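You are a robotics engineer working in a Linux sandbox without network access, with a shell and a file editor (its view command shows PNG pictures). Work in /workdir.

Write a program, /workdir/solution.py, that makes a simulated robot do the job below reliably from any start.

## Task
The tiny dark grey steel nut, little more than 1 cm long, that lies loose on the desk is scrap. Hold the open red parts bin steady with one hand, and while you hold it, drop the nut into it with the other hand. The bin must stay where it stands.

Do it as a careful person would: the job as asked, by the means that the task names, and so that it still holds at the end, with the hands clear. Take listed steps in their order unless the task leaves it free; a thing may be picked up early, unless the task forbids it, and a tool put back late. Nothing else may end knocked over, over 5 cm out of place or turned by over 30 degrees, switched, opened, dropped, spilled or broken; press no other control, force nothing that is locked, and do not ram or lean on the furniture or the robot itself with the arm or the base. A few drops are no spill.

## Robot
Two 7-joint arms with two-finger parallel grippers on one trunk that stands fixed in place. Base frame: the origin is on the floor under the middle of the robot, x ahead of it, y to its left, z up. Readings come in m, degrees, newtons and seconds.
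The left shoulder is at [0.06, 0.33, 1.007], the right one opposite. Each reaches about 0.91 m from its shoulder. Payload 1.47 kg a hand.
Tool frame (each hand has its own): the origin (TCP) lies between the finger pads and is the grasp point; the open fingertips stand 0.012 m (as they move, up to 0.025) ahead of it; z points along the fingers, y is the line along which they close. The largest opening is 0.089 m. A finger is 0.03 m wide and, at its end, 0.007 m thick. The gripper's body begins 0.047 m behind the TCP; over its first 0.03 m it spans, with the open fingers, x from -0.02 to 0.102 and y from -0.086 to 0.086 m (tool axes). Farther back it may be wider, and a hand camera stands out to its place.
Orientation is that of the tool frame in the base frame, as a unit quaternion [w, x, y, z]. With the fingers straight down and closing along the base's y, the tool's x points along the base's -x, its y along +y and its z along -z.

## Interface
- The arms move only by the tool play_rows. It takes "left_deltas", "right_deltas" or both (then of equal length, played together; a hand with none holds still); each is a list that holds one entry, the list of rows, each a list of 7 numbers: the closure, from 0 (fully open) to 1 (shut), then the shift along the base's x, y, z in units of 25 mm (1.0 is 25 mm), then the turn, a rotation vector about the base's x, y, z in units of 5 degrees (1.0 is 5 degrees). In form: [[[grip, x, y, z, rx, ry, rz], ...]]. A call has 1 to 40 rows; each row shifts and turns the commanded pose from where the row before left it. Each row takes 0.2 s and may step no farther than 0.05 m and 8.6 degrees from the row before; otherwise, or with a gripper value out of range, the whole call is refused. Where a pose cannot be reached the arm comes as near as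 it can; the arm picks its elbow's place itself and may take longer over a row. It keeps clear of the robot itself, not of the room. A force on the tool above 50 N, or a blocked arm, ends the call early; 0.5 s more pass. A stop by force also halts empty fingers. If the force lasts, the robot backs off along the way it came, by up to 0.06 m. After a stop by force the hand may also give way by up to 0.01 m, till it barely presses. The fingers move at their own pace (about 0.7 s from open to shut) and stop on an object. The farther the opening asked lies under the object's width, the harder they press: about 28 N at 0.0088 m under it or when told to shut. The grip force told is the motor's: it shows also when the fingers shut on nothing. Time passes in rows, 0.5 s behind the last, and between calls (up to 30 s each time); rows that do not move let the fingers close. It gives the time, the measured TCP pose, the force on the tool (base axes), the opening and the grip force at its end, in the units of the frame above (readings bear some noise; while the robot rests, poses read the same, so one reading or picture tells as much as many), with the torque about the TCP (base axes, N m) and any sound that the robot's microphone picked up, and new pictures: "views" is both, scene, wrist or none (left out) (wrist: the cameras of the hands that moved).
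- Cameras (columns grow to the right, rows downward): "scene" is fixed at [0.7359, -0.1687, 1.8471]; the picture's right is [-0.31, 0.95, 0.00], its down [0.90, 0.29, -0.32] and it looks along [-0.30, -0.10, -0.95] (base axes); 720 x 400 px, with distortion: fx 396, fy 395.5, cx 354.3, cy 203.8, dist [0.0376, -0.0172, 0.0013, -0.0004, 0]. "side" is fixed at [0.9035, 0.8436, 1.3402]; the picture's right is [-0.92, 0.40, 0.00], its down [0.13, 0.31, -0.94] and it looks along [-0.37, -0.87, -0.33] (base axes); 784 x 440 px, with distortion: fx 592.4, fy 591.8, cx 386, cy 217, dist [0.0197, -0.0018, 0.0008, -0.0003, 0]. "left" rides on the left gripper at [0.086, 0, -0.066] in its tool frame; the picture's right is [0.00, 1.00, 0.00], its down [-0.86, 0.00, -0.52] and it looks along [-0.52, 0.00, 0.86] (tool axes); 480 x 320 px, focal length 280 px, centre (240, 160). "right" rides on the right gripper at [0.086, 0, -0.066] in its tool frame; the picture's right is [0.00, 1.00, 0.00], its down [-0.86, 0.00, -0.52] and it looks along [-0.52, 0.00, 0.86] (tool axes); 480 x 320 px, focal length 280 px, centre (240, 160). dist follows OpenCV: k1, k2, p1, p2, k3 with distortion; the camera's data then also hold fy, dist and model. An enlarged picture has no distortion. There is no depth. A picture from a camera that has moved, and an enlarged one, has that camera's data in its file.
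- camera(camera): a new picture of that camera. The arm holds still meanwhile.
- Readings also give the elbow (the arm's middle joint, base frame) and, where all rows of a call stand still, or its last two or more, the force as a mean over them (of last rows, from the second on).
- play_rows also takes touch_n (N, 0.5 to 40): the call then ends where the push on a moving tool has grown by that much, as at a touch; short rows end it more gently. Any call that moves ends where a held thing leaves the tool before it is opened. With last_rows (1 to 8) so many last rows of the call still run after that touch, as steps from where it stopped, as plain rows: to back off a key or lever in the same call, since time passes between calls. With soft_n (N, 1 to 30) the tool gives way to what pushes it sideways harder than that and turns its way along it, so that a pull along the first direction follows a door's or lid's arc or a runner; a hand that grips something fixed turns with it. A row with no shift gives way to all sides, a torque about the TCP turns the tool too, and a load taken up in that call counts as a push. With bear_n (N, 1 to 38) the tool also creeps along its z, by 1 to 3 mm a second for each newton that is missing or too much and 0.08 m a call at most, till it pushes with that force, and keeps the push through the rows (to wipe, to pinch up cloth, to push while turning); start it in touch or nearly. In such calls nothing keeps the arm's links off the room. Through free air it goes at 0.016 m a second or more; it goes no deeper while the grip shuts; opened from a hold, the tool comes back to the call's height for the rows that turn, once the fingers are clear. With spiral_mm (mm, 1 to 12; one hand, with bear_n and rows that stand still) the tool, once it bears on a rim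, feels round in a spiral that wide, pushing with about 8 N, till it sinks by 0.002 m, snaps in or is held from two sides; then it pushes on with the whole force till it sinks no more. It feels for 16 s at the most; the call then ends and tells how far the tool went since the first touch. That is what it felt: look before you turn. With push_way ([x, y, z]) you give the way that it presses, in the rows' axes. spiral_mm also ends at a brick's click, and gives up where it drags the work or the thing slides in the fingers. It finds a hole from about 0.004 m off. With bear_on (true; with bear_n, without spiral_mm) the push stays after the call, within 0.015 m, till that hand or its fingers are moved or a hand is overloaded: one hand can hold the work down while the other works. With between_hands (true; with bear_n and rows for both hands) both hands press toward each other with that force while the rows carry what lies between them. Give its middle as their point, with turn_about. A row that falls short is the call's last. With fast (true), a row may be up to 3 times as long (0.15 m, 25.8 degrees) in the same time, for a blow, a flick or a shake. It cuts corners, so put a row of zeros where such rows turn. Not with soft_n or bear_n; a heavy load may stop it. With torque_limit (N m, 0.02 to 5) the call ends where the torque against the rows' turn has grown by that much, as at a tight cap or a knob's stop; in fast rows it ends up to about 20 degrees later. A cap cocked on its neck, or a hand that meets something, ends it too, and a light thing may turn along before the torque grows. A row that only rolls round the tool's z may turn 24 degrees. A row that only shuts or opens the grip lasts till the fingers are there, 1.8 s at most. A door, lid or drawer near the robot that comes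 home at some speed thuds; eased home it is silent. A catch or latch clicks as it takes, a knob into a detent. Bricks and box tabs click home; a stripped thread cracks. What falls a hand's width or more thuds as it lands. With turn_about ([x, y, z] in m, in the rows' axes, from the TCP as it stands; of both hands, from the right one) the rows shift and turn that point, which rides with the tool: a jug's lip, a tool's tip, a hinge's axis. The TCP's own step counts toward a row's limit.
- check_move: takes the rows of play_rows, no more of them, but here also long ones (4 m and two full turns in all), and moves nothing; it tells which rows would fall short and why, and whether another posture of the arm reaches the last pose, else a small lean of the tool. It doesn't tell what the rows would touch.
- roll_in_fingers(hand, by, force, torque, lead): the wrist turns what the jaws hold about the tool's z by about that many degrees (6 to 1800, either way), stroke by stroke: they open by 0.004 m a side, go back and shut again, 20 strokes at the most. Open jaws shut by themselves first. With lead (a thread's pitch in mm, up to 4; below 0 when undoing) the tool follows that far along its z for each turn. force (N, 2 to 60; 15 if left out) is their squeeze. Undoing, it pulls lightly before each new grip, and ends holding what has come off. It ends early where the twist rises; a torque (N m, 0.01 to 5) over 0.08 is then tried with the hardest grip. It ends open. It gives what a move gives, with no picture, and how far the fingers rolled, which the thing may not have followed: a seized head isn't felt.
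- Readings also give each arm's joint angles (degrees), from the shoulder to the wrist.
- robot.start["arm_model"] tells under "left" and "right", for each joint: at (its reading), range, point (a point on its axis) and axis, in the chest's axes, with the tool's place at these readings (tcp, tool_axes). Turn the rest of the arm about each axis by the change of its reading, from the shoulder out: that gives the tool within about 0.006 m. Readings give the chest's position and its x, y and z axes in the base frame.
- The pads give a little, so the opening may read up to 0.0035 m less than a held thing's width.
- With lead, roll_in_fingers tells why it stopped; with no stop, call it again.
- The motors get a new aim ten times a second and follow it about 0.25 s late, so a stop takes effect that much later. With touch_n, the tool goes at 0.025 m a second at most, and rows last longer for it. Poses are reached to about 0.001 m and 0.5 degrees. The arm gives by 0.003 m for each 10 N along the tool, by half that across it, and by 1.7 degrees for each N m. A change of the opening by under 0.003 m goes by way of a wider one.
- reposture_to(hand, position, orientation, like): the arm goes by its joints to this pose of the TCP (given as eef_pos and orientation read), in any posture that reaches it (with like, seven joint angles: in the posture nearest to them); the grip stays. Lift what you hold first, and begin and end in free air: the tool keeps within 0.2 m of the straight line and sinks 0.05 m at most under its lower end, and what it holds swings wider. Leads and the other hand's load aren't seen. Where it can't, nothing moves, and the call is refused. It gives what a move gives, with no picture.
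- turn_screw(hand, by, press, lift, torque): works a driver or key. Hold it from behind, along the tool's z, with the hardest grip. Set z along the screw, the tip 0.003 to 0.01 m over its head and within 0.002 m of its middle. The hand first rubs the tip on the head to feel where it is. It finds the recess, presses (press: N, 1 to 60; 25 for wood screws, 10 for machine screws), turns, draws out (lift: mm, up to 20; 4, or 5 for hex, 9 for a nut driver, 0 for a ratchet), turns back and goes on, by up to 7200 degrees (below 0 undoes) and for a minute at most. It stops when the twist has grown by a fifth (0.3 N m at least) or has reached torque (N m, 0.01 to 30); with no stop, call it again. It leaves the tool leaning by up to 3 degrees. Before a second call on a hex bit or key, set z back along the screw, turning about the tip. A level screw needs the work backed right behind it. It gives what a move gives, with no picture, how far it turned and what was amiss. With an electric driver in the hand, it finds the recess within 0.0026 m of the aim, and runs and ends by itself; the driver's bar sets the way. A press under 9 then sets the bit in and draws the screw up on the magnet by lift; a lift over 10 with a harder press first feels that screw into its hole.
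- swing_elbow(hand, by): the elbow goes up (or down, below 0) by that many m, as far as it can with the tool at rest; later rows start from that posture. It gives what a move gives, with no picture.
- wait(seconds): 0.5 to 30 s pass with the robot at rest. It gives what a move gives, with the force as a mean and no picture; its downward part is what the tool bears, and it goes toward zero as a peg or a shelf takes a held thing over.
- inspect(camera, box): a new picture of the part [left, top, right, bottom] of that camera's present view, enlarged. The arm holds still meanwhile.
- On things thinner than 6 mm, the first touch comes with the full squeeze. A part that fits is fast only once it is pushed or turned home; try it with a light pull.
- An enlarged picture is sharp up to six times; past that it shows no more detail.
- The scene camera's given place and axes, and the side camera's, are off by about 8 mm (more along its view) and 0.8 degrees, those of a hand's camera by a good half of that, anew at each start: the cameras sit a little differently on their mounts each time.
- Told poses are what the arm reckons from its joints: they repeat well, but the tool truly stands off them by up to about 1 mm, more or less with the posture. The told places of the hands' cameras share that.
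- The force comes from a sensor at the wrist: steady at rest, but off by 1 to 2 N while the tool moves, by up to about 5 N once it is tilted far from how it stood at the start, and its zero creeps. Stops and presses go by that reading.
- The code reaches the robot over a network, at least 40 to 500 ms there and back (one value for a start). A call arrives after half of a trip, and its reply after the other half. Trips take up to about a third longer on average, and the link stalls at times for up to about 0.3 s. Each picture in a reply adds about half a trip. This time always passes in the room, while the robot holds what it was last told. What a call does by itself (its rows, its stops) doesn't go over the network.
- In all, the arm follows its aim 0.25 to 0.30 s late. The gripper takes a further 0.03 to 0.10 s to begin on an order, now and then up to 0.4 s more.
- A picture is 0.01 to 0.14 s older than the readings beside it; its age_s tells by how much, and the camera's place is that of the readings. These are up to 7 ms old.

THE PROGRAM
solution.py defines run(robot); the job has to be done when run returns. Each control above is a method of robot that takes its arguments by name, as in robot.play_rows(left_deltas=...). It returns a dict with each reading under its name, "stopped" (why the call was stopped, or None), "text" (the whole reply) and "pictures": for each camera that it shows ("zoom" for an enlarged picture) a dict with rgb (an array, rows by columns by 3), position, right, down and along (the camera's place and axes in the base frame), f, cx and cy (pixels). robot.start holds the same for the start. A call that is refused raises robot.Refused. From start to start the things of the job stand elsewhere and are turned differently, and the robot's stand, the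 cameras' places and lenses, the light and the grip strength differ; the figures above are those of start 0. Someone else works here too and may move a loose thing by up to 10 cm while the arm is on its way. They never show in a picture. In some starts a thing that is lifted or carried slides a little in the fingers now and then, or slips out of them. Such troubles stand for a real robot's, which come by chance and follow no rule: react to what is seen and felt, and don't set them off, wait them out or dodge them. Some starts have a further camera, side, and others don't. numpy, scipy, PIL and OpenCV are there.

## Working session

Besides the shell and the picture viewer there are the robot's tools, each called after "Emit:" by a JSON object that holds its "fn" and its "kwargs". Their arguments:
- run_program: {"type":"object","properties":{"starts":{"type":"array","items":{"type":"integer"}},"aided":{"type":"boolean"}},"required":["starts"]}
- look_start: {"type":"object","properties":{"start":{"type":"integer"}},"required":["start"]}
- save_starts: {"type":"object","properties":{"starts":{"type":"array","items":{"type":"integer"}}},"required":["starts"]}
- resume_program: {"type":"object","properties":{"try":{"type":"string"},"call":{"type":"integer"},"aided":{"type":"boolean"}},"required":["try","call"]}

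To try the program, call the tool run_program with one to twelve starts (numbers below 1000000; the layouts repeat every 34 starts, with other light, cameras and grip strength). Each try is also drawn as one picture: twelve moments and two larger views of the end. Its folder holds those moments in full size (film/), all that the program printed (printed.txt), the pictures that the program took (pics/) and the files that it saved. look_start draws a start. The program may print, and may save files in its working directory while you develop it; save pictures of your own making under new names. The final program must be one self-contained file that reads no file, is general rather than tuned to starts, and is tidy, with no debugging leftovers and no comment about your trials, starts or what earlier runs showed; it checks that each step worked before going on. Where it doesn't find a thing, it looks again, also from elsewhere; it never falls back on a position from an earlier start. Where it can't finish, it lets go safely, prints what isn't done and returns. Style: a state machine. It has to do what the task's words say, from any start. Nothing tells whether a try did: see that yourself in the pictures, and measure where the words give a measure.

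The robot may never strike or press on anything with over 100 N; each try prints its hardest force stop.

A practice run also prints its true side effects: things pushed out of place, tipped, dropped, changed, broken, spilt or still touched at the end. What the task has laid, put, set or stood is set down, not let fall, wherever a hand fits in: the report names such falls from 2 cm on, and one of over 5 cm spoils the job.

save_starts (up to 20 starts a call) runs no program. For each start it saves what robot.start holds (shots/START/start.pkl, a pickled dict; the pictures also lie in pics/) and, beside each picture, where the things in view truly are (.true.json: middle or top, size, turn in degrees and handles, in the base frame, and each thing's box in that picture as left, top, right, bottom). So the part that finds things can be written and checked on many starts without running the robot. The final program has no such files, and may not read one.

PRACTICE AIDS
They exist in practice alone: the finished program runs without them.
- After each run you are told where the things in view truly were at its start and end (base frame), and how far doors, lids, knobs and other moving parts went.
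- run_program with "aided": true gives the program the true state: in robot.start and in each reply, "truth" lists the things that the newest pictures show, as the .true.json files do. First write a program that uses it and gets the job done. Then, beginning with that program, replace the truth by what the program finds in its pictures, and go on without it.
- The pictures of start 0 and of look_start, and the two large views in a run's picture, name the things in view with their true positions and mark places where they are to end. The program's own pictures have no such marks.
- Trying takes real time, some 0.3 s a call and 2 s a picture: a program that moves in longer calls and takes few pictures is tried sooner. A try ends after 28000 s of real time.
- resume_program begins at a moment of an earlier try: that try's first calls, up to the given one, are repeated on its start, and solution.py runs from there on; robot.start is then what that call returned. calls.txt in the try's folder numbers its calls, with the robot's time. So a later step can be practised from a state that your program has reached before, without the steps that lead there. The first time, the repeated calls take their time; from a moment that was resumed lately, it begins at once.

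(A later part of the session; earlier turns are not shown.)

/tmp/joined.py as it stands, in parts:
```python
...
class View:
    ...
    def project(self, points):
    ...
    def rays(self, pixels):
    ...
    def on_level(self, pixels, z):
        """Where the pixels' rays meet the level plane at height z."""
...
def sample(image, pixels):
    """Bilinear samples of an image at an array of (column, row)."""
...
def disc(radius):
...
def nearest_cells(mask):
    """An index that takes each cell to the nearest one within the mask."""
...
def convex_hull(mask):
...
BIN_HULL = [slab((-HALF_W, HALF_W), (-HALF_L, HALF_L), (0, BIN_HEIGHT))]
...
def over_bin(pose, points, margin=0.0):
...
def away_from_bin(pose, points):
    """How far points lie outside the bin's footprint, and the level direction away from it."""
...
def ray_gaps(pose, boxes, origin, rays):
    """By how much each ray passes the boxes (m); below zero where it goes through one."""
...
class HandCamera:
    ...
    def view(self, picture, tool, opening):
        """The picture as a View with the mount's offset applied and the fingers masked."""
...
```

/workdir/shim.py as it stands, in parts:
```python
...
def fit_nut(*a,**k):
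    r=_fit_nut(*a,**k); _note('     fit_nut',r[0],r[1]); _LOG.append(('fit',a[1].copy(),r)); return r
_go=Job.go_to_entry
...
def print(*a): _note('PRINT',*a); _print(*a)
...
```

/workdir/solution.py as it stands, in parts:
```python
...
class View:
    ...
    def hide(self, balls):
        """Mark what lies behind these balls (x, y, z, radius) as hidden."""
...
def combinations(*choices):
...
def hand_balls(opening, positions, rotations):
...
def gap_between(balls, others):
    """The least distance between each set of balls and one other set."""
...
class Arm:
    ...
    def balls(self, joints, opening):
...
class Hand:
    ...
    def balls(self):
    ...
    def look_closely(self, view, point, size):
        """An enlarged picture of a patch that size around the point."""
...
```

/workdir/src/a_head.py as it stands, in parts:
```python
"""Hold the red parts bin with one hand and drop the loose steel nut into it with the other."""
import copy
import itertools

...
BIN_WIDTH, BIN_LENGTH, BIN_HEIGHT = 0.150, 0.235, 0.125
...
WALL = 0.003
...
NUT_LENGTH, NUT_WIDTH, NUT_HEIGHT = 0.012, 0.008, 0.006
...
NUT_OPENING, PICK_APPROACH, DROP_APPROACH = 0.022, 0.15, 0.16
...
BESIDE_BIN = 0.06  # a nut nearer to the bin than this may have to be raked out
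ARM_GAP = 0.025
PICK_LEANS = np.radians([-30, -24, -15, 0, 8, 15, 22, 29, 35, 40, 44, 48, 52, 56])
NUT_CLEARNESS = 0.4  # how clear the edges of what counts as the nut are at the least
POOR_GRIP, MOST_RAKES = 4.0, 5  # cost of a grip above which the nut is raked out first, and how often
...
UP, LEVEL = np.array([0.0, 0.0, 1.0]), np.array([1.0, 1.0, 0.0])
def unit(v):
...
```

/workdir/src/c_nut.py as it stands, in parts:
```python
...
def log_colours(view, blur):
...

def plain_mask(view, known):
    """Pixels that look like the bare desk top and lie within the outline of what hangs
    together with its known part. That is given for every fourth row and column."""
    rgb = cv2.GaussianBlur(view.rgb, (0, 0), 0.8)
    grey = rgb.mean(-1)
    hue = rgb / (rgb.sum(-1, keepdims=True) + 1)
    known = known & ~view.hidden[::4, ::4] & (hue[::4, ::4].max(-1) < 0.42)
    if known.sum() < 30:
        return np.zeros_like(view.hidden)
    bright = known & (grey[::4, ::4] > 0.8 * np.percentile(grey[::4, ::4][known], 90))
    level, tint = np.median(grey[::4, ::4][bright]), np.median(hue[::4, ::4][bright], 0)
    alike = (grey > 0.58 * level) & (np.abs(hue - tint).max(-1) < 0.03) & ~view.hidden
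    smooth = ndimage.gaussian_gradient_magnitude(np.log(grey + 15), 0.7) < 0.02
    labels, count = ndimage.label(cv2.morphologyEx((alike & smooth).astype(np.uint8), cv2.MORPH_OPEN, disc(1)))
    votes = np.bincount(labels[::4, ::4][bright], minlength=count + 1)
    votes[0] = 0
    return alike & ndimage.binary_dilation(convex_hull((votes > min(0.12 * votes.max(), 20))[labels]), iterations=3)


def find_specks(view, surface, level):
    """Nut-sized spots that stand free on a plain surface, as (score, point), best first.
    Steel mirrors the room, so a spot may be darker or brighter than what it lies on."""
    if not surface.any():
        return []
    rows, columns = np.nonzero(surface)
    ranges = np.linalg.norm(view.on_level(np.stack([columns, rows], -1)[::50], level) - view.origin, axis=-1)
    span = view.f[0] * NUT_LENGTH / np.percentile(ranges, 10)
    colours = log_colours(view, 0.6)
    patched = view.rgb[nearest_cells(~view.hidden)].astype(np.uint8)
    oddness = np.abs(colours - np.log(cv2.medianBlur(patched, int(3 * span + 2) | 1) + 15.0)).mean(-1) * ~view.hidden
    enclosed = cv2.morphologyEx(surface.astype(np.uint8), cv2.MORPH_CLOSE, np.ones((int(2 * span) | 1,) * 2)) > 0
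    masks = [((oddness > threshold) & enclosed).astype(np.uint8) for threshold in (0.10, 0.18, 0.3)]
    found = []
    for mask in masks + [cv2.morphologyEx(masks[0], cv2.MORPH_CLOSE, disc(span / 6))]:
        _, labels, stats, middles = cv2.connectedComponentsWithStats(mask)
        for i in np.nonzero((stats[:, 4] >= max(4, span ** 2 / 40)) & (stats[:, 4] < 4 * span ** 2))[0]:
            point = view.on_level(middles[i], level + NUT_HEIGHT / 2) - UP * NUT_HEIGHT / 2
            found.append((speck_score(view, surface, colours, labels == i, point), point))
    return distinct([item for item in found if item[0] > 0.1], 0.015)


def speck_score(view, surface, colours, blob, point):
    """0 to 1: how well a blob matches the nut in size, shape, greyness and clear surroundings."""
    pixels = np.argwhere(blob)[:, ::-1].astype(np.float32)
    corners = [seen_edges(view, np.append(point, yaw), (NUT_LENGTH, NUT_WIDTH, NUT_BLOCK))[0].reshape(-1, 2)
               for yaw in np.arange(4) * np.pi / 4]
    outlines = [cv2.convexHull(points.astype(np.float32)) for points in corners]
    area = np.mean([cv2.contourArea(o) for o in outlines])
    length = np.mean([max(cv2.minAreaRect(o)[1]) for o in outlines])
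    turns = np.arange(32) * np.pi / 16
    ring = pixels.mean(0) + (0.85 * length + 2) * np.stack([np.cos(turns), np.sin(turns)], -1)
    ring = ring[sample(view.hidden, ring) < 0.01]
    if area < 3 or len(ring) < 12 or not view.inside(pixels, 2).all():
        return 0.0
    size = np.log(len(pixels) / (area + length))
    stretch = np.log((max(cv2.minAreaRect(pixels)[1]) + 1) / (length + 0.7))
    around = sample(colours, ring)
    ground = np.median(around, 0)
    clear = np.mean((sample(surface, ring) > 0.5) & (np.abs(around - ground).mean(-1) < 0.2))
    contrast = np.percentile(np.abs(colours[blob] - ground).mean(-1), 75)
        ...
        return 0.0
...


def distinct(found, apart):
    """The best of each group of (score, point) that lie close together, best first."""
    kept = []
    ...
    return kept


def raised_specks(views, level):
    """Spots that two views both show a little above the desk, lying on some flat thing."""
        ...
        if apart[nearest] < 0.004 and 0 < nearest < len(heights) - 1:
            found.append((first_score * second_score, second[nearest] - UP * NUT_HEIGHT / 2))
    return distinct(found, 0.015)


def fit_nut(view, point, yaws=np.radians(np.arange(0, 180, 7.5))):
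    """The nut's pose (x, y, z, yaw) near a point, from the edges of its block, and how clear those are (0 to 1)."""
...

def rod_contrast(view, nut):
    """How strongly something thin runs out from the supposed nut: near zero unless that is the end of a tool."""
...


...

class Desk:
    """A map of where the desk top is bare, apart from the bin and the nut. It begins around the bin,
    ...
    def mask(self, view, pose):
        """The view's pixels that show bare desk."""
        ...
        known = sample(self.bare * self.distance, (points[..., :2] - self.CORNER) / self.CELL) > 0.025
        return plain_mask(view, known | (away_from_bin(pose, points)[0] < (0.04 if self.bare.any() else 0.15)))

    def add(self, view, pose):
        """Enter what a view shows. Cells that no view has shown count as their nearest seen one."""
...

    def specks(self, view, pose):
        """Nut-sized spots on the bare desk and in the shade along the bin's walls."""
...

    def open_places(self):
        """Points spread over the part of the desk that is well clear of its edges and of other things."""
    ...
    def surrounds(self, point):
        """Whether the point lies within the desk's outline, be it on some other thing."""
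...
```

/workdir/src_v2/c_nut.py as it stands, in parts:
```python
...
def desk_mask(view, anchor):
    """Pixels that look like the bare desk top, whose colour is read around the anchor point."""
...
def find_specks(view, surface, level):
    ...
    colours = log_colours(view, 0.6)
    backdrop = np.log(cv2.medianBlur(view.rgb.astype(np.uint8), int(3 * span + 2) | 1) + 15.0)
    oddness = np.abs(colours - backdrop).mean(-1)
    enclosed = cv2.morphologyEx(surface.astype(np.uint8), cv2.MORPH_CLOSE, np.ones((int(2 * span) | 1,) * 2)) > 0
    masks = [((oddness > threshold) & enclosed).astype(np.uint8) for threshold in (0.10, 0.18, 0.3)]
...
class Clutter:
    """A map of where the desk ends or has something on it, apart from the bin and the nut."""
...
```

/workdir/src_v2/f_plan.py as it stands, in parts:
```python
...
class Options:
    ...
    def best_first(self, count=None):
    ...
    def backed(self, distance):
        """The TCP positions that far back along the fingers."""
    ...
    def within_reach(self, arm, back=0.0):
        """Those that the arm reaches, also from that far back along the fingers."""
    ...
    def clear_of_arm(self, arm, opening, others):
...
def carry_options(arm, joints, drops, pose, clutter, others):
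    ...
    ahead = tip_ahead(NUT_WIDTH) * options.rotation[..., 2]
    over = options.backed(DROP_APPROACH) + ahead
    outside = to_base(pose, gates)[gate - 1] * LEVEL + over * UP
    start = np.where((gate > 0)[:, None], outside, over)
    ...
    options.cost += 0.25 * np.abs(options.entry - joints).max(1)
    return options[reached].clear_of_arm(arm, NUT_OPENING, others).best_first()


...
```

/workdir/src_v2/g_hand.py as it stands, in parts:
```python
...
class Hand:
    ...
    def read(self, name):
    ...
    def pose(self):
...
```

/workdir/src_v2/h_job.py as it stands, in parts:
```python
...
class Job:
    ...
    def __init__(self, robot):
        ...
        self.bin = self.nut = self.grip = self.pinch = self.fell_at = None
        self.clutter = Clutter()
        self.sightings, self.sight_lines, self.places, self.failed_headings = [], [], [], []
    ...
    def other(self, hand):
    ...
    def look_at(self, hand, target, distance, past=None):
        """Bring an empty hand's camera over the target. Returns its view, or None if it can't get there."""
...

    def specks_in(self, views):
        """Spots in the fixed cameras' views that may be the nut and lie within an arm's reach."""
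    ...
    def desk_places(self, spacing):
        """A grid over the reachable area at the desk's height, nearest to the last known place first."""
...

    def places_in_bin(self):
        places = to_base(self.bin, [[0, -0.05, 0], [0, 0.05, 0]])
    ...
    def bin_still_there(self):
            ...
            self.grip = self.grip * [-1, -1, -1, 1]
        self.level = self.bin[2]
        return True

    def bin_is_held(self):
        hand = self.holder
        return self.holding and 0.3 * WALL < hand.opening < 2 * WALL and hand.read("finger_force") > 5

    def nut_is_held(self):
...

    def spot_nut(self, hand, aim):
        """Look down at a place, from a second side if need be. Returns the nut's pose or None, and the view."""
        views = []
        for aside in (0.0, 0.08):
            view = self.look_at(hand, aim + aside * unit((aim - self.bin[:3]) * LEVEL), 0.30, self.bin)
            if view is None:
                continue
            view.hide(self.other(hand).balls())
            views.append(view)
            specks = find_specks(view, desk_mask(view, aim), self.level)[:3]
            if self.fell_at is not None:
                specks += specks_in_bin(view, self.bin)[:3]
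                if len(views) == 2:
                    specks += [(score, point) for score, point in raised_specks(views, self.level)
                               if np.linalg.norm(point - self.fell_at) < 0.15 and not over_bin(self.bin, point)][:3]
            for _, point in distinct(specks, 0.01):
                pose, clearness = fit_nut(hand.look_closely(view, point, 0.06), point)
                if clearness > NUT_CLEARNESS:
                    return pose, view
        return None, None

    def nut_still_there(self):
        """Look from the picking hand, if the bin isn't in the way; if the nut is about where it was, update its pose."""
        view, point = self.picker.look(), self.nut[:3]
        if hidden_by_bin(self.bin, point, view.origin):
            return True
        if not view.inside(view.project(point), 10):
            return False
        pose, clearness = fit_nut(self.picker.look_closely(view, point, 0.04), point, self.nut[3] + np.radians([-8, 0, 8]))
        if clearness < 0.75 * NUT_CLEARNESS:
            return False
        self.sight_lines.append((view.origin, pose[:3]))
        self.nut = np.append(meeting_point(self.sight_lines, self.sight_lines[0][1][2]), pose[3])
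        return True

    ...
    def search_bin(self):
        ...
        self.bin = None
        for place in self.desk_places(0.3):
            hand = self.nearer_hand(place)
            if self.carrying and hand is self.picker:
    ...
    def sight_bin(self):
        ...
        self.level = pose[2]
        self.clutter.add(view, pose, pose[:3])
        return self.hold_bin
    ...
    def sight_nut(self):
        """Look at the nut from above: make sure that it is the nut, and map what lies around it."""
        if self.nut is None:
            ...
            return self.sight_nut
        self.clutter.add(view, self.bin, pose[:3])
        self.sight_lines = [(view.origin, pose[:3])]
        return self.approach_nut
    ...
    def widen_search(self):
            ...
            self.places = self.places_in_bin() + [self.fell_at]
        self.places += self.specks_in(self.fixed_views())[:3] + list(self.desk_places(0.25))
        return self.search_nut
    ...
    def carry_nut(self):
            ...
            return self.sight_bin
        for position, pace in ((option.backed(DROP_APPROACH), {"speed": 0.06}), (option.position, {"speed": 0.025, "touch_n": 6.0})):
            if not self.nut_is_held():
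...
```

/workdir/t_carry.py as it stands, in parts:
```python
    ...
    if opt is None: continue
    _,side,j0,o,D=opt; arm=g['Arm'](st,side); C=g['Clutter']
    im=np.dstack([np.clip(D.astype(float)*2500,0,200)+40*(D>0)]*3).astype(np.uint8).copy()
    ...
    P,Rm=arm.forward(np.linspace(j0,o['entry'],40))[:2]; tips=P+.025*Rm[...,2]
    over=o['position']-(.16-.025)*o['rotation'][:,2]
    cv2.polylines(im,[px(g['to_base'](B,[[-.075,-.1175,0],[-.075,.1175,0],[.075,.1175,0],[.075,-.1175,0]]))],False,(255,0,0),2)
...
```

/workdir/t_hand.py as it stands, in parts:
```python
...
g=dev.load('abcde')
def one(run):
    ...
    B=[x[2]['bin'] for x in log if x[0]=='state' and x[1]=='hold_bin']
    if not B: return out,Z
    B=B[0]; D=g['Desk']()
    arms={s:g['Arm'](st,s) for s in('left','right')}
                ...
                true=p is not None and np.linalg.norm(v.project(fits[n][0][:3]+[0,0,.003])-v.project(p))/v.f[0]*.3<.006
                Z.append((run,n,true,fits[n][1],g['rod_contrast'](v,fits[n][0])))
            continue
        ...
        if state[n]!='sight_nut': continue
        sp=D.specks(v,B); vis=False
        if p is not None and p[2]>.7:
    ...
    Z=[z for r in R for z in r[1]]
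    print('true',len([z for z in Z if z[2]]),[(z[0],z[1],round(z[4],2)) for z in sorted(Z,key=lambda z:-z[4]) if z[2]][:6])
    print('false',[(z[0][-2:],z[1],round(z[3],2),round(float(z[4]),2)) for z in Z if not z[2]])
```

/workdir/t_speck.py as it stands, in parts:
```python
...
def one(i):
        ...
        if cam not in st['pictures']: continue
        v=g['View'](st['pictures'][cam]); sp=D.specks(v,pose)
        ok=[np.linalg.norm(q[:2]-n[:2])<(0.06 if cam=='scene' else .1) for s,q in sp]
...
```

View /tmp/a.png

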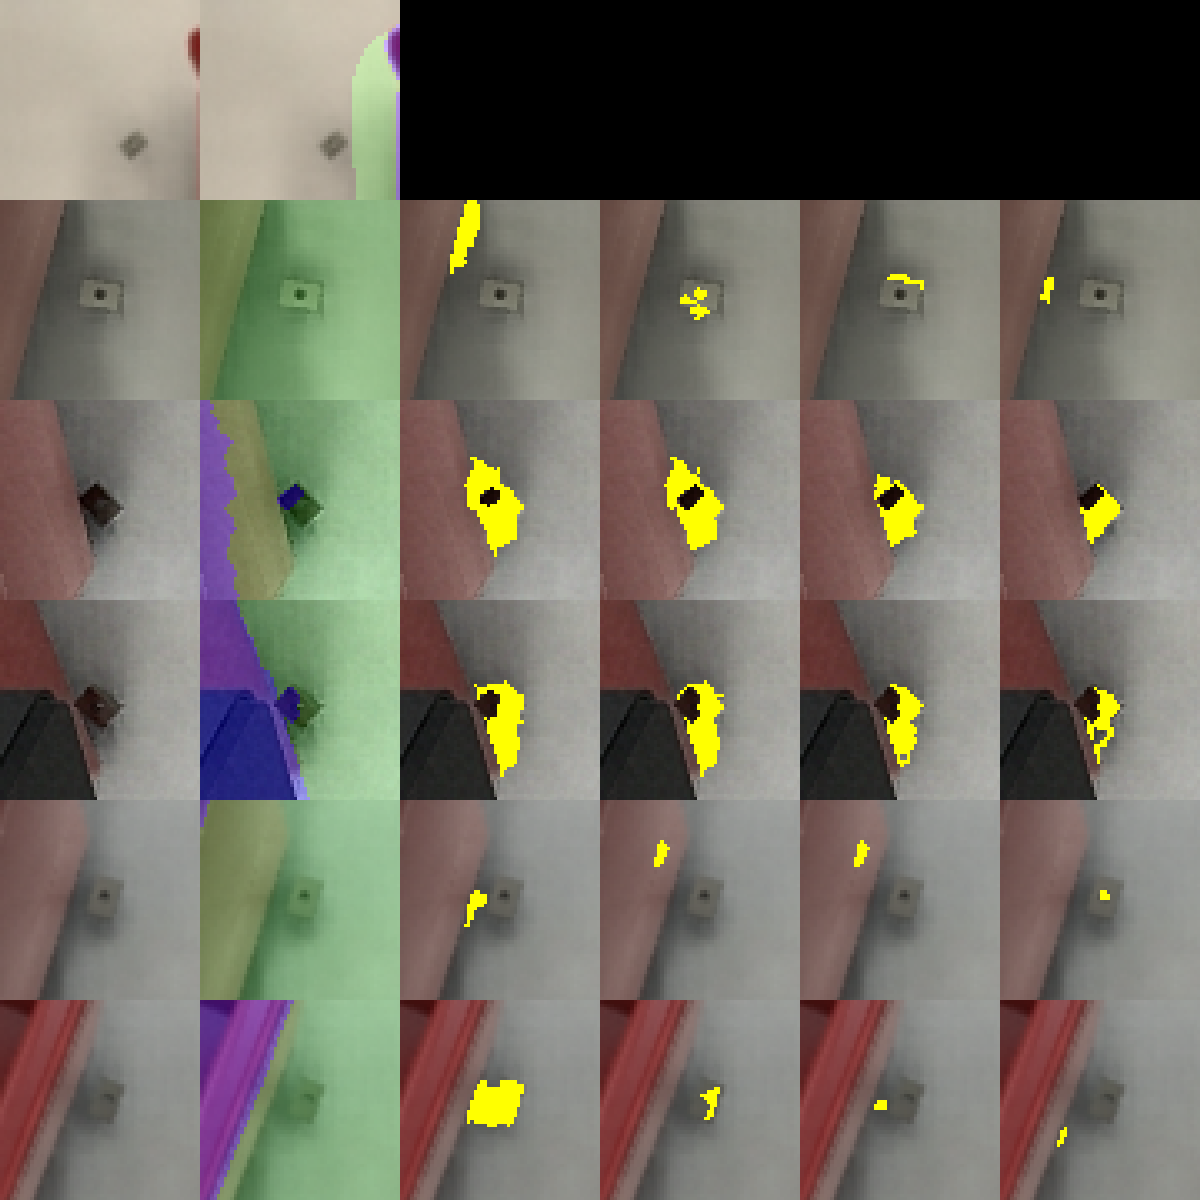

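```bash
cd /workdir && python3 - <<'E'
p='src/c_nut.py'; s=open(p).read()
a=s.index('def plain_mask'); b=s.index('def find_specks')
s=s[:a]+'''def desk_mask(view, known, likely):
    """Pixels that look like the bare desk top and lie within the outline of what hangs together with
    its known part, or with the bright part of its likely one. Those are given for every fourth pixel."""
    rgb = cv2.GaussianBlur(view.rgb, (0, 0), 0.8)
    grey = rgb.mean(-1)
    hue = rgb / (rgb.sum(-1, keepdims=True) + 1)
    likely = (known | likely) & ~view.hidden[::4, ::4] & (hue[::4, ::4].max(-1) < 0.42)
    if likely.sum() < 30:
        return np.zeros_like(view.hidden)
    bright = likely & (grey[::4, ::4] > 0.8 * np.percentile(grey[::4, ::4][likely], 90))
    level, tint = np.median(grey[::4, ::4][bright]), np.median(hue[::4, ::4][bright], 0)
    alike = (grey > 0.58 * level) & (np.abs(hue - tint).max(-1) < 0.03) & ~view.hidden
    smooth = ndimage.gaussian_gradient_magnitude(np.log(grey + 15), 0.7) < 0.02
    labels, count = ndimage.label(cv2.morphologyEx((alike & smooth).astype(np.uint8), cv2.MORPH_OPEN, disc(1)))
    votes = np.bincount(labels[::4, ::4][bright | known], minlength=count + 1)
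    votes[0] = 0
    return alike & ndimage.binary_dilation(convex_hull((votes > 0.08 * votes.max())[labels]), iterations=3)


def nut_span(view, surface, level):
    """The nut's length in pixels on the nearer part of a surface."""
    ranges = np.linalg.norm(view.on_level(np.argwhere(surface)[::50, ::-1], level) - view.origin, axis=-1)
    return view.f[0] * NUT_LENGTH / np.percentile(ranges, 10)


def on_circles(middles, radius, count):
    turns = np.arange(count) * 2 * np.pi / count
    return middles + radius * np.stack([np.cos(turns), np.sin(turns)], -1)


'''+s[b:]
s=s.replace('''    rows, columns = np.nonzero(surface)
    ranges = np.linalg.norm(view.on_level(np.stack([columns, rows], -1)[::50], level) - view.origin, axis=-1)
    span = view.f[0] * NUT_LENGTH / np.percentile(ranges, 10)
''','''    span = nut_span(view, surface, level)
''')
s=s.replace('''    patched = view.rgb[nearest_cells(~view.hidden)].astype(np.uint8)
    oddness = np.abs(colours - np.log(cv2.medianBlur(patched, int(3 * span + 2) | 1) + 15.0)).mean(-1) * ~view.hidden
''','''    backdrop = np.log(cv2.medianBlur(view.rgb.astype(np.uint8), int(3 * span + 2) | 1) + 15.0)
    oddness = np.abs(colours - backdrop).mean(-1)
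''')
s=s.replace('''    turns = np.arange(32) * np.pi / 16
    ring = pixels.mean(0) + (0.85 * length + 2) * np.stack([np.cos(turns), np.sin(turns)], -1)
''','''    ring = on_circles(pixels.mean(0), 0.85 * length + 2, 32)
''')
s=s.replace("if area < 3 or len(ring) < 12 or","if area < 3 or len(ring) < 26 or")
s=s.replace('''def distinct(found, apart):''','''def sharp_spots(view, surface, surroundings, level):
    """Places on a surface with sharp edges two ways within a nut's length, and nothing but the given
    surroundings about them, as (strength, point). They show a nut that is as bright as what it lies on."""
    if not surface.any():
        return []
    span = nut_span(view, surface, level)
    grey = np.log(view.rgb.mean(-1) + 15)
    down, right = np.gradient(cv2.GaussianBlur(grey, (0, 0), 0.8) - cv2.GaussianBlur(grey, (0, 0), 2.5))
    counted = ndimage.binary_erosion(~view.hidden, iterations=3) & ndimage.binary_dilation(surface, iterations=2)
    a, b, c = (cv2.GaussianBlur(counted * product, (0, 0), span / 3) for product in (down ** 2, right ** 2, down * right))
    strength = np.sqrt(np.maximum((a + b) / 2 - np.hypot((a - b) / 2, c), 0))
    peaks = surface & (strength == ndimage.maximum_filter(strength, int(span))) & (strength > 2.5 * np.median(strength[surface]))
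    pixels = np.argwhere(peaks)[:, ::-1]
    return distinct([(strength[row, column], view.on_level([column, row], level + NUT_HEIGHT / 2) - UP * NUT_HEIGHT / 2)
                     for column, row in pixels[view.inside(pixels, span)]
                     if sample(surroundings, on_circles((column, row), 1.2 * span, 32)).mean() > 0.85], 0.015)


def distinct(found, apart):''')
a=s.index('def rod_contrast'); b=s.index('class Desk')
s=s[:a]+'''def ends_a_rod(view, nut):
    """Whether something thin runs out from the supposed nut, which is then the tip of some tool."""
    radii = view.f[0] / np.linalg.norm(nut[:3] - view.origin) * np.array([0.012, 0.014, 0.016, 0.018])
    rings = on_circles(view.project(nut[:3] + NUT_HEIGHT / 2 * UP), radii[:, None, None], 96)
    grey = sample(log_colours(view, 1.0).mean(-1), rings)
    dips = ndimage.grey_closing(grey, size=(1, 11), mode="wrap") - grey
    return ndimage.maximum_filter1d(dips, 5, mode="wrap").min(0).max() > 0.25


def spots_in_bin(view, pose):
    """What may be the nut on the part of the bin's floor that the view shows, best first."""
    opening, floor = (over_bin(pose, view.on_level(view.pixels(), pose[2] + z), -WALL) for z in (BIN_HEIGHT, WALL))
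    inside = opening & ~view.hidden
    found = find_specks(view, inside, pose[2] + WALL)[:3] + sharp_spots(view, inside & floor, ~view.hidden, pose[2] + WALL)[:3]
    return [point for _, point in found if over_bin(pose, point)]


'''+s[b:]
s=s.replace("return plain_mask(view, known | (away_from_bin(pose, points)[0] < (0.04 if self.bare.any() else 0.15)))","return desk_mask(view, known, over_bin(pose, points, 0.04 if self.bare.any() else 0.15))")
a=s.index('    def specks(self'); b=s.index('    def open_places')
s=s[:a]+'''    def spots(self, view, pose):
        """What may be the nut on the bare desk or in the shade along the bin's walls, best first."""
        bare, pixels = self.mask(view, pose), view.pixels()
        behind_bin = ray_gaps(pose, BIN_HULL, view.origin, view.rays(pixels).reshape(-1, 3)).reshape(bare.shape) < 0.002
        shade = over_bin(pose, view.on_level(pixels, pose[2]), 0.03) & ~view.hidden
        surface = ndimage.binary_fill_holes(bare | shade | behind_bin) & ~behind_bin & ~view.hidden
        found = find_specks(view, bare, pose[2])[:3] + sharp_spots(view, surface, bare | shade | behind_bin, pose[2])[:3]
        return [point for _, point in found]

'''+s[b:]
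open(p,'w').write(s)
p='src/a_head.py'; s=open(p).read()
s=s.replace('import copy\n',''); open(p,'w').write(s)
p='t_speck.py'; s=open(p).read()
s=s.replace("sp=D.specks(v,pose)","sp=g['find_specks'](v,D.mask(v,pose),pose[2])"); open(p,'w').write(s)
p='t_hand.py'; s=open(p).read()
s=s.replace("g['rod_contrast']","g['ends_a_rod']")
a=s.index("        sp=D.specks"); b=s.index("    return out,Z\nif")
s=s[:a]+'''        vis=False; inbin=p is not None and g['over_bin'](B,p)
        ss=g['sharp_spots']; cap=[]
        g['sharp_spots']=lambda *a:(cap.append(ss(*a)),cap[-1])[1]
        sp=g['spots_in_bin'](v,B) if inbin else D.spots(v,B); g['sharp_spots']=ss
        if p is not None and p[2]>.7:
            px=v.project(p); vis=v.inside(px,8) and not v.hidden[int(px[1]),int(px[0])] and g['ray_gaps'](B,g['BIN_OBSTACLE'],v.origin,g['unit'](p-v.origin)[None])[0]>0 or v.inside(px,8) and inbin
        err=[9 if p is None else np.linalg.norm(q[:2]-p[:2]) for q in sp]; e2=[9 if p is None else np.linalg.norm(q[:2]-p[:2]) for _,q in cap[0]]
        if vis and (min(err,default=9)>.005 or min(e2[:3],default=9)>.005 or err[0]>.005): out.append(f"{run}:{n} {'IN' if inbin else ''} d={g['away_from_bin'](B,p)[0]:.3f} all={[round(e*1000) for e in err]} sharp={[(round(float(s)*1000,1),round(e*1000)) for (s,_),e in zip(cap[0][:4],e2)]}")
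        Z.append((run,n,None,sum(e>.01 for e in err),0))
'''+s[b:]
a=s.index("    print('true'")
s=s[:a]+'''    print('false cands/view',np.mean([z[3] for z in Z if z[2] is None]))
    print('true with rod',[(z[0],z[1]) for z in Z if z[2] and z[4]])
'''
open(p,'w').write(s)
E
OMP_NUM_THREADS=1 python3 t_speck.py; OMP_NUM_THREADS=1 python3 t_hand.py 007 008 009 | grep -v 007_start30:[12]..
```

```text
0si:0.43*,0.30 3sc:0.83*,0.64 3si:0.30* 4si:0.39 5si:0.25* 10si:0.24 16si:0.38*,0.21 17sc:0.46*,0.31 17si:0.27* 20si:0.29*,0.16* 21sc:0.96*,0.63 21si: 25si:0.67* 26si:0.45* 27si:0.15 28sc:0.79* 29si:0.19* 32sc:0.94*,0.53 34sc:0.98*,0.70 34si:0.38*,0.17 37si:0.29*,0.10 0.3108918739999993
007_start0:37  d=0.285 all=[2, 5] sharp=[(62.9, 5)]
007_start16:17  d=0.535 all=[2, 6] sharp=[(52.2, 6)]
008_start3:17  d=0.457 all=[3, 7] sharp=[(69.6, 7)]
008_start3:35  d=0.380 all=[3, 5] sharp=[(67.3, 5)]
008_start4:105 IN d=0.000 all=[109, 29] sharp=[(40.7, 109), (26.1, 29)]
008_start4:108 IN d=0.000 all=[57, 119] sharp=[(31.0, 57), (27.7, 119)]
008_start4:127 IN d=0.000 all=[216, 110, 224, 198] sharp=[(30.1, 110), (29.2, 224), (26.2, 198)]
008_start5:17  d=0.193 all=[2, 6] sharp=[(67.7, 6)]
008_start9:31  d=0.175 all=[1, 5] sharp=[(62.5, 5)]
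009_start11:54  d=0.053 all=[1, 6] sharp=[(30.7, 6)]
009_start11:77 IN d=0.000 all=[85, 151, 6, 83] sharp=[(34.6, 151), (33.5, 6), (32.4, 83), (28.3, 185)]
009_start11:84 IN d=0.000 all=[138, 179, 85, 6, 151, 83] sharp=[(38.7, 6), (36.5, 151), (33.3, 83), (26.6, 185)]
009_start12:17  d=0.108 all=[3, 7, 154, 226] sharp=[(69.5, 7), (5.2, 154), (4.8, 226), (3.7, 249)]
009_start14:40  d=0.003 all=[] sharp=[]
009_start14:108  d=0.003 all=[] sharp=[]
009_start15:17  d=0.369 all=[2, 5] sharp=[(91.7, 5)]
009_start23:17  d=0.140 all=[2, 6, 259, 157] sharp=[(49.2, 6), (4.5, 259), (3.2, 157)]
009_start23:67  d=0.064 all=[1, 5, 71, 62] sharp=[(31.2, 5), (5.1, 71), (4.6, 62), (3.5, 162)]
false cands/view 1.5777777777777777
true with rod [('009_start23', 43)]
```

```bash
cd /workdir && python3 - <<'E'
p='src/c_nut.py'; s=open(p).read()
a=s.index("    counted = ndimage.binary_erosion"); b=s.index('def distinct')
s=s[:a]+'''    counted = ndimage.binary_erosion(~view.hidden, iterations=3) & ndimage.binary_dilation(surface, iterations=2)
    a, b, c = (cv2.GaussianBlur(counted * product, (0, 0), span / 3) for product in (down ** 2, right ** 2, down * right))
    strength = np.sqrt(np.maximum((a + b) / 2 - np.hypot((a - b) / 2, c), 0)) * surface
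    peaks = (strength == ndimage.maximum_filter(strength, int(span))) & (strength > 2.5 * np.median(strength[surface]))
    pixels, found = view.pixels(), []
    for peak in pixels[peaks & view.inside(pixels, span)]:
        height = strength[peak[1], peak[0]]
        middle = pixels[(np.linalg.norm(pixels - peak, axis=-1) < 1.2 * span) & (strength > 0.55 * height)].mean(0)
        if sample(surroundings, on_circles(middle, 1.2 * span, 32)).mean() > 0.85:
            found.append((height, point_below(view, middle, level)))
    return distinct(found, 0.015)


'''+s[b:]
s=s.replace("point = view.on_level(middles[i], level + NUT_HEIGHT / 2) - UP * NUT_HEIGHT / 2","point = point_below(view, middles[i], level)")
s=s.replace('''def on_circles(''','''def point_below(view, pixel, level):
    """Where a nut stands whose middle shows at that pixel."""
    return view.on_level(pixel, level + NUT_HEIGHT / 2) - UP * NUT_HEIGHT / 2


def on_circles(''')
open(p,'w').write(s)
E
time OMP_NUM_THREADS=1 python3 t_hand.py 007 008 009 | grep -v 007_start30:[12]..
```

```text
007_start30:31  d=0.083 all=[2] sharp=[]
008_start4:105 IN d=0.000 all=[108, 25] sharp=[(40.7, 108), (26.1, 25)]
008_start4:108 IN d=0.000 all=[56, 117] sharp=[(31.0, 56), (27.7, 117)]
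008_start4:127 IN d=0.000 all=[216, 109, 221, 196] sharp=[(30.1, 109), (29.2, 221), (26.2, 196)]
009_start11:77 IN d=0.000 all=[85, 151, 4, 81] sharp=[(34.6, 151), (33.5, 4), (32.4, 81), (28.3, 182)]
009_start11:84 IN d=0.000 all=[138, 179, 85, 2, 151, 82] sharp=[(38.7, 2), (36.5, 151), (33.3, 82), (26.6, 181)]
009_start14:264  d=0.003 all=[5, 40] sharp=[(42.2, 5), (4.3, 40)]
false cands/view 1.7277777777777779
true with rod [('009_start23', 43)]
real	1m12.676s
user	2m19.795s
sys	0m2.839s
```

```bash
cd /workdir && python3 - <<'E'
p='src/h_job.py'; s=open(p).read()
s=s.replace("self.clutter = Clutter()","self.desk = Desk()")
a=s.index("    def specks_in(self"); b=s.index("    def places_in_bin")
s=s[:a]+'''    def within_reach(self, point):
        return any(np.linalg.norm(point - hand.arm.shoulder) < FARTHEST for hand in self.hands)

    def specks_in(self, views):
        """Spots in the fixed cameras' views that may be the nut and lie within an arm's reach."""
        found = [(score * weight, point) for view, weight in zip(views, (1.0, 0.7))
                 for score, point in find_specks(view, self.desk.mask(view, self.bin), self.level)]
        return [point for _, point in distinct(found, 0.05) if self.within_reach(point)]

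    def places_on_desk(self):
        """Places from which to search the desk, those near where the nut or the bin was seen first."""
        centre = (self.bin if self.nut is None else self.nut)[:3]
        places = [(-np.linalg.norm(place - centre), place) for place in self.desk.open_places() if self.within_reach(place)]
        return [place for _, place in distinct(places, 0.18)]

'''+s[b:]
a=s.index("    def spot_nut("); b=s.index("    def nut_still_there")
s=s[:a]+'''    def spot_nut(self, hand, aim):
        """Look down at a place, from a second side if need be. Returns the nut's pose or None, and the view."""
        views = []
        for aside in (0.0, 0.08):
            view = self.look_at(hand, aim + aside * unit((aim - self.bin[:3]) * LEVEL), 0.30, self.bin)
            if view is None:
                continue
            view.hide(self.other(hand).balls())
            views.append(view)
            self.desk.add(view, self.bin)
            spots = self.desk.spots(view, self.bin)
            if self.fell_at is not None:
                in_bin = spots_in_bin(view, self.bin)
                spots = in_bin + spots if over_bin(self.bin, aim) else spots + in_bin
                if len(views) == 2:
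                    spots += [point for point in raised_spots(views, self.level) if self.may_have_fallen_to(point)][:3]
            for _, point in distinct([(-rank, point) for rank, point in enumerate(spots)], 0.006):
                pose = self.examine(hand.look_closely(view, point, 0.06), point)
                if pose is not None:
                    return pose, view
        return None, None

    def may_have_fallen_to(self, point):
        return np.linalg.norm(point - self.fell_at) < 0.15 and self.desk.surrounds(point) and not over_bin(self.bin, point)

    def examine(self, close_view, point):
        """The nut's pose, if the spot at that point is the nut."""
        pose, clearness = fit_nut(close_view, point)
        if over_bin(self.bin, pose[:3]):
            return pose if clearness > CLEARNESS_IN_BIN else None
        stands_alone = over_bin(self.bin, pose[:3], 0.02) or not ends_a_rod(close_view, pose)
        return pose if clearness > CLEARNESS and stands_alone else None

'''+s[b:]
s=s.replace("0.75 * NUT_CLEARNESS","0.7 * CLEARNESS")
s=s.replace('''        self.level = self.bin[2]
        if self.nut is None:
            self.nut = next((np.append(point, 0.0) for point in self.specks_in(views)), None)
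''','''        self.level = self.bin[2]
        if self.nut is None:
            self.nut = next((np.append(point, 0.0) for point in self.specks_in(views)), None)
        if not self.desk.bare.any():
            views[0].hide(np.concatenate([hand.balls() for hand in self.hands]))
            self.desk.add(views[0], self.bin)
''')
s=s.replace('''        for place in self.desk_places(0.3):
            hand''','''        for place in combinations((0.6, 0.8), (0.0, -0.25, 0.25), (self.level,)).T:
            hand''')
s=s.replace("self.clutter.add(view, pose, pose[:3])","self.desk.add(view, pose)")
s=s.replace("        self.clutter.add(view, self.bin, pose[:3])\n","")
s=s.replace("list(self.desk_places(0.25))","self.places_on_desk()")
s=s.replace("self.clutter","self.desk")
s=s.replace("((option.backed(DROP_APPROACH), {","((option.over, {")
s=s.replace('''"""Look at the nut from above: make sure that it is the nut, and map what lies around it."""''','''"""Look at the nut from above and make sure that it is the nut. If it lies in the bin, the job is done."""''')
open(p,'w').write(s)

p='src/a_head.py'; s=open(p).read()
s=s.replace("NUT_CLEARNESS = 0.4  # how clear the edges of what counts as the nut are at the least","CLEARNESS, CLEARNESS_IN_BIN = 0.4, 0.5  # how clear the edges of what counts as the nut are at the least")
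s=s.replace("ARM_GAP = 0.025\n","CROSSING = 0.02  # height above the rim at which the nut is carried across a wall\nARM_GAP = 0.025\nFARTHEST = 0.98  # from a shoulder to anything worth looking at\n")
open(p,'w').write(s)

p='src/c_nut.py'; s=open(p).read()
s=s.replace("def raised_specks(","def raised_spots(")
s=s.replace('''second[nearest] - UP * NUT_HEIGHT / 2))
    return distinct(found, 0.015)''','''second[nearest] - UP * NUT_HEIGHT / 2))
    return [point for _, point in distinct(found, 0.015)]''')
open(p,'w').write(s)

p='src/f_plan.py'; s=open(p).read()
s=s.replace("clutter","desk")
s=s.replace('''    over = options.backed(DROP_APPROACH) + ahead
''','''    options.over = options.backed((WALL + options.height - BIN_HEIGHT - CROSSING)[:, None] / options.rotation[:, 2:, 2])
    over = options.over + ahead
''')
s=s.replace('''    return options[reached].clear_of_arm(arm, NUT_OPENING, others).best_first()
''','''    midway = gap_between(hand_balls(NUT_OPENING, (start + over) / 2 - ahead, options.rotation), others)
    return options[reached & (midway > ARM_GAP)].clear_of_arm(arm, NUT_OPENING, others).best_first()
''')
open(p,'w').write(s)
p='shim.py'; s=open(p).read()
s=s.replace("self.clutter","self.desk").replace("_LOG.append(('fit',a[1].copy(),r))","_LOG.append(('fit',a[1].copy(),(r[0].copy(),r[1])))")
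open(p,'w').write(s)
p='t_carry.py'; s=open(p).read()
s=s.replace("g['Clutter']","g['Desk']").replace("over=o['position']-(.16-.025)*o['rotation'][:,2]","over=o['over']+.025*o['rotation'][:,2]")
open(p,'w').write(s)
E
grep -n "clutter\|Clutter\|desk_places\|NUT_CLEARNESS\|specks_in_bin" src/*.py; ./build.sh dbg tw_wall.py; python3 -m pyflakes solution.py 2>&1 | head
```

```text
1680 solution.py
python3.13: No module named pyflakes
```

Emit:
{"fn": "run_program", "kwargs": {"starts": [14,20,24,25,26,27], "aided": true}}

```text
start 14: the program ran to its end; ended at 130 s after 71 calls; force stops 0; side effects: none; picture: runs/010_start14/film.png
truly, at the start (base frame, m): slot nut middle [0.635, -0.29, 0.753], turned 76.0 degrees; reject bin middle [0.589, -0.038, 0.812], turned -155.0 degrees
truly, at the end (base frame, m): slot nut middle [0.644, -0.15, 0.753], turned -47.0 degrees; reject bin middle [0.59, -0.035, 0.812], turned -154.0 degrees; laptop's lid middle [0.918, -0.191, 0.772], turned to -0.0 degrees (shut 0.0, open 130.0); laptop middle [0.918, -0.193, 0.759], turned 178.0 degrees; handling clamp knob middle [0.674, -0.581, 0.794], turned to 0.0 degrees (shut 0.0, open 180.0); feed clamp knob middle [0.726, -0.581, 0.794], turned to -0.0 degrees (shut 0.0, open 180.0); hex key middle [0.82, 0.0, 0.752], turned -175.0 degrees; emergency stop switch middle [0.411, -0.49, 0.725], slid to 0.0 (shut 0.0, open 0.006); panel clamp knob middle [0.376, -0.581, 0.794], turned to -0.0 degrees (shut 0.0, open 180.0)
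truly, parts that move: panel clamp knob turns from 0 (shut) to 180 (open) degrees: -0 at the start, -0 to -0 on the way, -0 at the end; conveyor clamp knob turns from 0 (shut) to 180 (open) degrees: 0 at the start, 0 to 0 on the way, 0 at the end; emergency stop switch slides from 0 (shut) to 6 (open) mm: 0 at the start, 0 to 0 on the way, 0 at the end; green start button slides from 0 (shut) to 2 (open) mm: -0 at the start, -0 to -0 on the way, -0 at the end; red stop button slides from 0 (shut) to 2 (open) mm: -0 at the start, -0 to -0 on the way, -0 at the end; mode key switch turns from 0 (shut) to 90 (open) degrees: 0 at the start, 0 to 0 on the way, 0 at the end; handling clamp knob turns from 0 (shut) to 180 (open) degrees: 0 at the start, 0 to 0 on the way, 0 at the end; feed clamp knob turns from 0 (shut) to 180 (open) degrees: -0 at the start, -0 to -0 on the way, -0 at the end
carry_nut: let go at d=0.0161
The nut slipped out of the fingers.
sight_nut: the right hand fell short by 0.044 m
recover: the right hand fell short by 0.045 m
recover: the right hand fell short by 0.040 m
recover: the right hand fell short by 0.039 m
recover: the right hand fell short by 0.036 m
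recover: the right hand fell short by 0.033 m
recover: the right hand fell short by 0.031 m
recover: the right hand fell short by 0.028 m
recover: the right hand fell short by 0.022 m
recover: the right hand fell short by 0.020 m
recover: the right hand fell short by 0.018 m
recover: the right hand fell short by 0.015 m
recover: the right hand fell short by 0.013 m
recover: the right hand fell short by 0.010 m
Giving up: too many tries at recover.
While getting clear: the right hand fell short by 0.008 m
Not done: the nut was not seen in the bin.

start 20: the program ran to its end; ended at 104 s after 57 calls; force stops 0; side effects: slot nut1 on the floor; picture: runs/010_start20/film.png
truly, at the start (base frame, m): slot nut middle [0.821, -0.361, 0.753], turned 159.0 degrees; reject bin middle [0.636, -0.151, 0.812], turned 154.0 degrees; panel clamp knob middle [0.426, -0.581, 0.794], turned to -0.0 degrees (shut 0.0, open 180.0); conveyor clamp knob middle [0.374, -0.581, 0.794], turned to 0.0 degrees (shut 0.0, open 180.0)
truly, at the end (base frame, m): slot nut middle [-0.496, -0.618, 0.004], turned -166.0 degrees; reject bin middle [0.636, -0.151, 0.812], turned 154.0 degrees; conveyor clamp knob middle [0.374, -0.581, 0.794], turned to 0.0 degrees (shut 0.0, open 180.0); panel clamp knob middle [0.426, -0.581, 0.794], turned to -0.0 degrees (shut 0.0, open 180.0); green start button middle [0.332, -0.554, 0.746], slid to -0.0 (shut 0.0, open 0.002); red stop button middle [0.299, -0.554, 0.746], slid to -0.0 (shut 0.0, open 0.002); emergency stop switch middle [0.461, -0.49, 0.725], slid to 0.0 (shut 0.0, open 0.006); mode key switch middle [0.299, -0.527, 0.727], turned to 0.0 degrees (shut 0.0, open 90.0); grey reset button middle [0.332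, -0.544, 0.72], slid to -0.0 (shut 0.0, open 0.002)
truly, parts that move: panel clamp knob turns from 0 (shut) to 180 (open) degrees: -0 at the start, -0 to -0 on the way, -0 at the end; conveyor clamp knob turns from 0 (shut) to 180 (open) degrees: 0 at the start, 0 to 0 on the way, 0 at the end; green start button slides from 0 (shut) to 2 (open) mm: -0 at the start, -0 to -0 on the way, -0 at the end; red stop button slides from 0 (shut) to 2 (open) mm: -0 at the start, -0 to -0 on the way, -0 at the end; emergency stop switch slides from 0 (shut) to 6 (open) mm: 0 at the start, 0 to 0 on the way, 0 at the end; mode key switch turns from 0 (shut) to 90 (open) degrees: 0 at the start, 0 to 0 on the way, 0 at the end; laptop's lid turns from 0 (shut) to 130 (open) degrees: -0 at the start, -0 to -0 on the way, -0 at the end; feed clamp knob turns from 0 (shut) to 180 (open) degrees: -0 at the start, -0 to -0 on the way, -0 at the end
carry_nut: let go at d=0.0040
The nut slipped out of the fingers.
Done: the nut is in the bin.

start 24: the program ran to its end; ended at 196 s after 89 calls; force stops 0; side effects: none; picture: runs/010_start24/film.png
truly, at the start (base frame, m): slot nut middle [0.619, -0.386, 0.753], turned 118.0 degrees; reject bin middle [0.572, -0.112, 0.812], turned 167.0 degrees
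truly, at the end (base frame, m): slot nut middle [0.556, -0.133, 0.757], turned -8.0 degrees; reject bin middle [0.573, -0.111, 0.812], turned 167.0 degrees; panel clamp knob middle [0.376, -0.631, 0.794], turned to -0.0 degrees (shut 0.0, open 180.0); conveyor clamp knob middle [0.324, -0.631, 0.794], turned to 0.0 degrees (shut 0.0, open 180.0); emergency stop switch middle [0.411, -0.54, 0.725], slid to 0.0 (shut 0.0, open 0.006)
truly, parts that move: panel clamp knob turns from 0 (shut) to 180 (open) degrees: -0 at the start, -0 to -0 on the way, -0 at the end; conveyor clamp knob turns from 0 (shut) to 180 (open) degrees: 0 at the start, 0 to 0 on the way, 0 at the end; emergency stop switch slides from 0 (shut) to 6 (open) mm: 0 at the start, 0 to 0 on the way, 0 at the end; handling clamp knob turns from 0 (shut) to 180 (open) degrees: 0 at the start, 0 to 0 on the way, 0 at the end; feed clamp knob turns from 0 (shut) to 180 (open) degrees: -0 at the start, -0 to -0 on the way, -0 at the end; laptop's lid turns from 0 (shut) to 130 (open) degrees: -0 at the start, -0 to -0 on the way, -0 at the end; green start button slides from 0 (shut) to 2 (open) mm: -0 at the start, -0 to -0 on the way, -0 at the end; grey reset button slides from 0 (shut) to 2 (open) mm: -0 at the start, -0 to -0 on the way, -0 at the end
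carry_nut: let go at d=0.0140
The nut slipped out of the fingers.
Done: the nut is in the bin.

start 25: the program ran to its end; ended at 245 s after 112 calls; force stops 0; side effects: none; picture: runs/010_start25/film.png
truly, at the start (base frame, m): slot nut middle [0.644, -0.264, 0.753], turned -171.0 degrees; reject bin middle [0.579, -0.061, 0.812], turned 177.0 degrees
truly, at the end (base frame, m): slot nut middle [0.569, -0.085, 0.757], turned 82.0 degrees; reject bin middle [0.579, -0.06, 0.812], turned 178.0 degrees; panel clamp knob middle [0.376, -0.531, 0.794], turned to -0.0 degrees (shut 0.0, open 180.0); conveyor clamp knob middle [0.324, -0.531, 0.794], turned to 0.0 degrees (shut 0.0, open 180.0); green start button middle [0.282, -0.504, 0.746], slid to -0.0 (shut 0.0, open 0.002); emergency stop switch middle [0.411, -0.44, 0.725], slid to 0.0 (shut 0.0, open 0.006); red stop button middle [0.249, -0.504, 0.746], slid to -0.0 (shut 0.0, open 0.002); mode key switch middle [0.249, -0.476, 0.727], turned to 0.0 degrees (shut 0.0, open 90.0); grey reset button middle [0.282, -0.493, 0.72], slid to -0.0 (shut 0.0, open 0.002)
truly, parts that move: panel clamp knob turns from 0 (shut) to 180 (open) degrees: -0 at the start, -0 to -0 on the way, -0 at the end; conveyor clamp knob turns from 0 (shut) to 180 (open) degrees: 0 at the start, 0 to 0 on the way, 0 at the end; green start button slides from 0 (shut) to 2 (open) mm: -0 at the start, -0 to -0 on the way, -0 at the end; emergency stop switch slides from 0 (shut) to 6 (open) mm: 0 at the start, 0 to 0 on the way, 0 at the end; red stop button slides from 0 (shut) to 2 (open) mm: -0 at the start, -0 to -0 on the way, -0 at the end; mode key switch turns from 0 (shut) to 90 (open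) degrees: 0 at the start, 0 to 0 on the way, 0 at the end; grey reset button slides from 0 (shut) to 2 (open) mm: -0 at the start, -0 to -0 on the way, -0 at the end; laptop's lid turns from 0 (shut) to 130 (open) degrees: -0 at the start, -0 to -0 on the way, -0 at the end
carry_nut: let go at d=0.0120
The nut slipped out of the fingers.
Done: the nut is in the bin.

start 26: the program ran to its end; ended at 201 s after 89 calls; force stops 0; side effects: none; picture: runs/010_start26/film.png
truly, at the start (base frame, m): slot nut middle [0.682, -0.309, 0.753], turned 139.0 degrees; reject bin middle [0.613, -0.131, 0.812], turned 10.0 degrees
truly, at the end (base frame, m): slot nut middle [0.638, -0.182, 0.757], turned 102.0 degrees; reject bin middle [0.612, -0.131, 0.812], turned 10.0 degrees; panel clamp knob middle [0.376, -0.631, 0.794], turned to -0.0 degrees (shut 0.0, open 180.0); conveyor clamp knob middle [0.324, -0.631, 0.794], turned to 0.0 degrees (shut 0.0, open 180.0); emergency stop switch middle [0.411, -0.54, 0.725], slid to 0.0 (shut 0.0, open 0.006)
truly, parts that move: panel clamp knob turns from 0 (shut) to 180 (open) degrees: -0 at the start, -0 to -0 on the way, -0 at the end; conveyor clamp knob turns from 0 (shut) to 180 (open) degrees: 0 at the start, 0 to 0 on the way, 0 at the end; emergency stop switch slides from 0 (shut) to 6 (open) mm: 0 at the start, 0 to 0 on the way, 0 at the end; green start button slides from 0 (shut) to 2 (open) mm: -0 at the start, -0 to -0 on the way, -0 at the end; laptop's lid turns from 0 (shut) to 130 (open) degrees: -0 at the start, -0 to -0 on the way, -0 at the end; handling clamp knob turns from 0 (shut) to 180 (open) degrees: 0 at the start, 0 to 0 on the way, 0 at the end; feed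 clamp knob turns from 0 (shut) to 180 (open) degrees: -0 at the start, -0 to -0 on the way, -0 at the end
carry_nut: let go at d=0.0108
The nut slipped out of the fingers.
Done: the nut is in the bin.

start 27: the program ran to its end; ended at 254 s after 123 calls; force stops 0; side effects: none; picture: runs/010_start27/film.png
truly, at the start (base frame, m): slot nut middle [0.561, -0.26, 0.753], turned -158.0 degrees; reject bin middle [0.619, 0.122, 0.812], turned -3.0 degrees
truly, at the end (base frame, m): slot nut middle [0.626, 0.037, 0.757], turned -93.0 degrees; reject bin middle [0.618, 0.122, 0.812], turned -4.0 degrees; panel clamp knob middle [0.376, -0.581, 0.794], turned to -0.0 degrees (shut 0.0, open 180.0); conveyor clamp knob middle [0.324, -0.581, 0.794], turned to 0.0 degrees (shut 0.0, open 180.0); emergency stop switch middle [0.411, -0.49, 0.725], slid to 0.0 (shut 0.0, open 0.006); green start button middle [0.282, -0.554, 0.746], slid to -0.0 (shut 0.0, open 0.002); red stop button middle [0.249, -0.554, 0.746], slid to -0.0 (shut 0.0, open 0.002); mode key switch middle [0.249, -0.527, 0.727], turned to 0.0 degrees (shut 0.0, open 90.0); grey reset button middle [0.282, -0.544, 0.72], slid to -0.0 (shut 0.0, open 0.002)
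truly, parts that move: panel clamp knob turns from 0 (shut) to 180 (open) degrees: -0 at the start, -0 to -0 on the way, -0 at the end; conveyor clamp knob turns from 0 (shut) to 180 (open) degrees: 0 at the start, 0 to 0 on the way, 0 at the end; emergency stop switch slides from 0 (shut) to 6 (open) mm: 0 at the start, 0 to 0 on the way, 0 at the end; green start button slides from 0 (shut) to 2 (open) mm: -0 at the start, -0 to -0 on the way, -0 at the end; red stop button slides from 0 (shut) to 2 (open) mm: -0 at the start, -0 to -0 on the way, -0 at the end; mode key switch turns from 0 (shut) to 90 (open) degrees: 0 at the start, 0 to 0 on the way, 0 at the end; grey reset button slides from 0 (shut) to 2 (open) mm: -0 at the start, -0 to -0 on the way, -0 at the end; laptop's lid turns from 0 (shut) to 130 (open) degrees: -0 at the start, -0 to -0 on the way, -0 at the end
carry_nut: let go at d=0.0084
The nut slipped out of the fingers.
grip_nut: stopped in row 11 (right hand): the held thing left the tool; the commanded pose is now the measured one
The nut slipped out of the fingers.
The nut slipped out of the fingers.
Done: the nut is in the bin.
```

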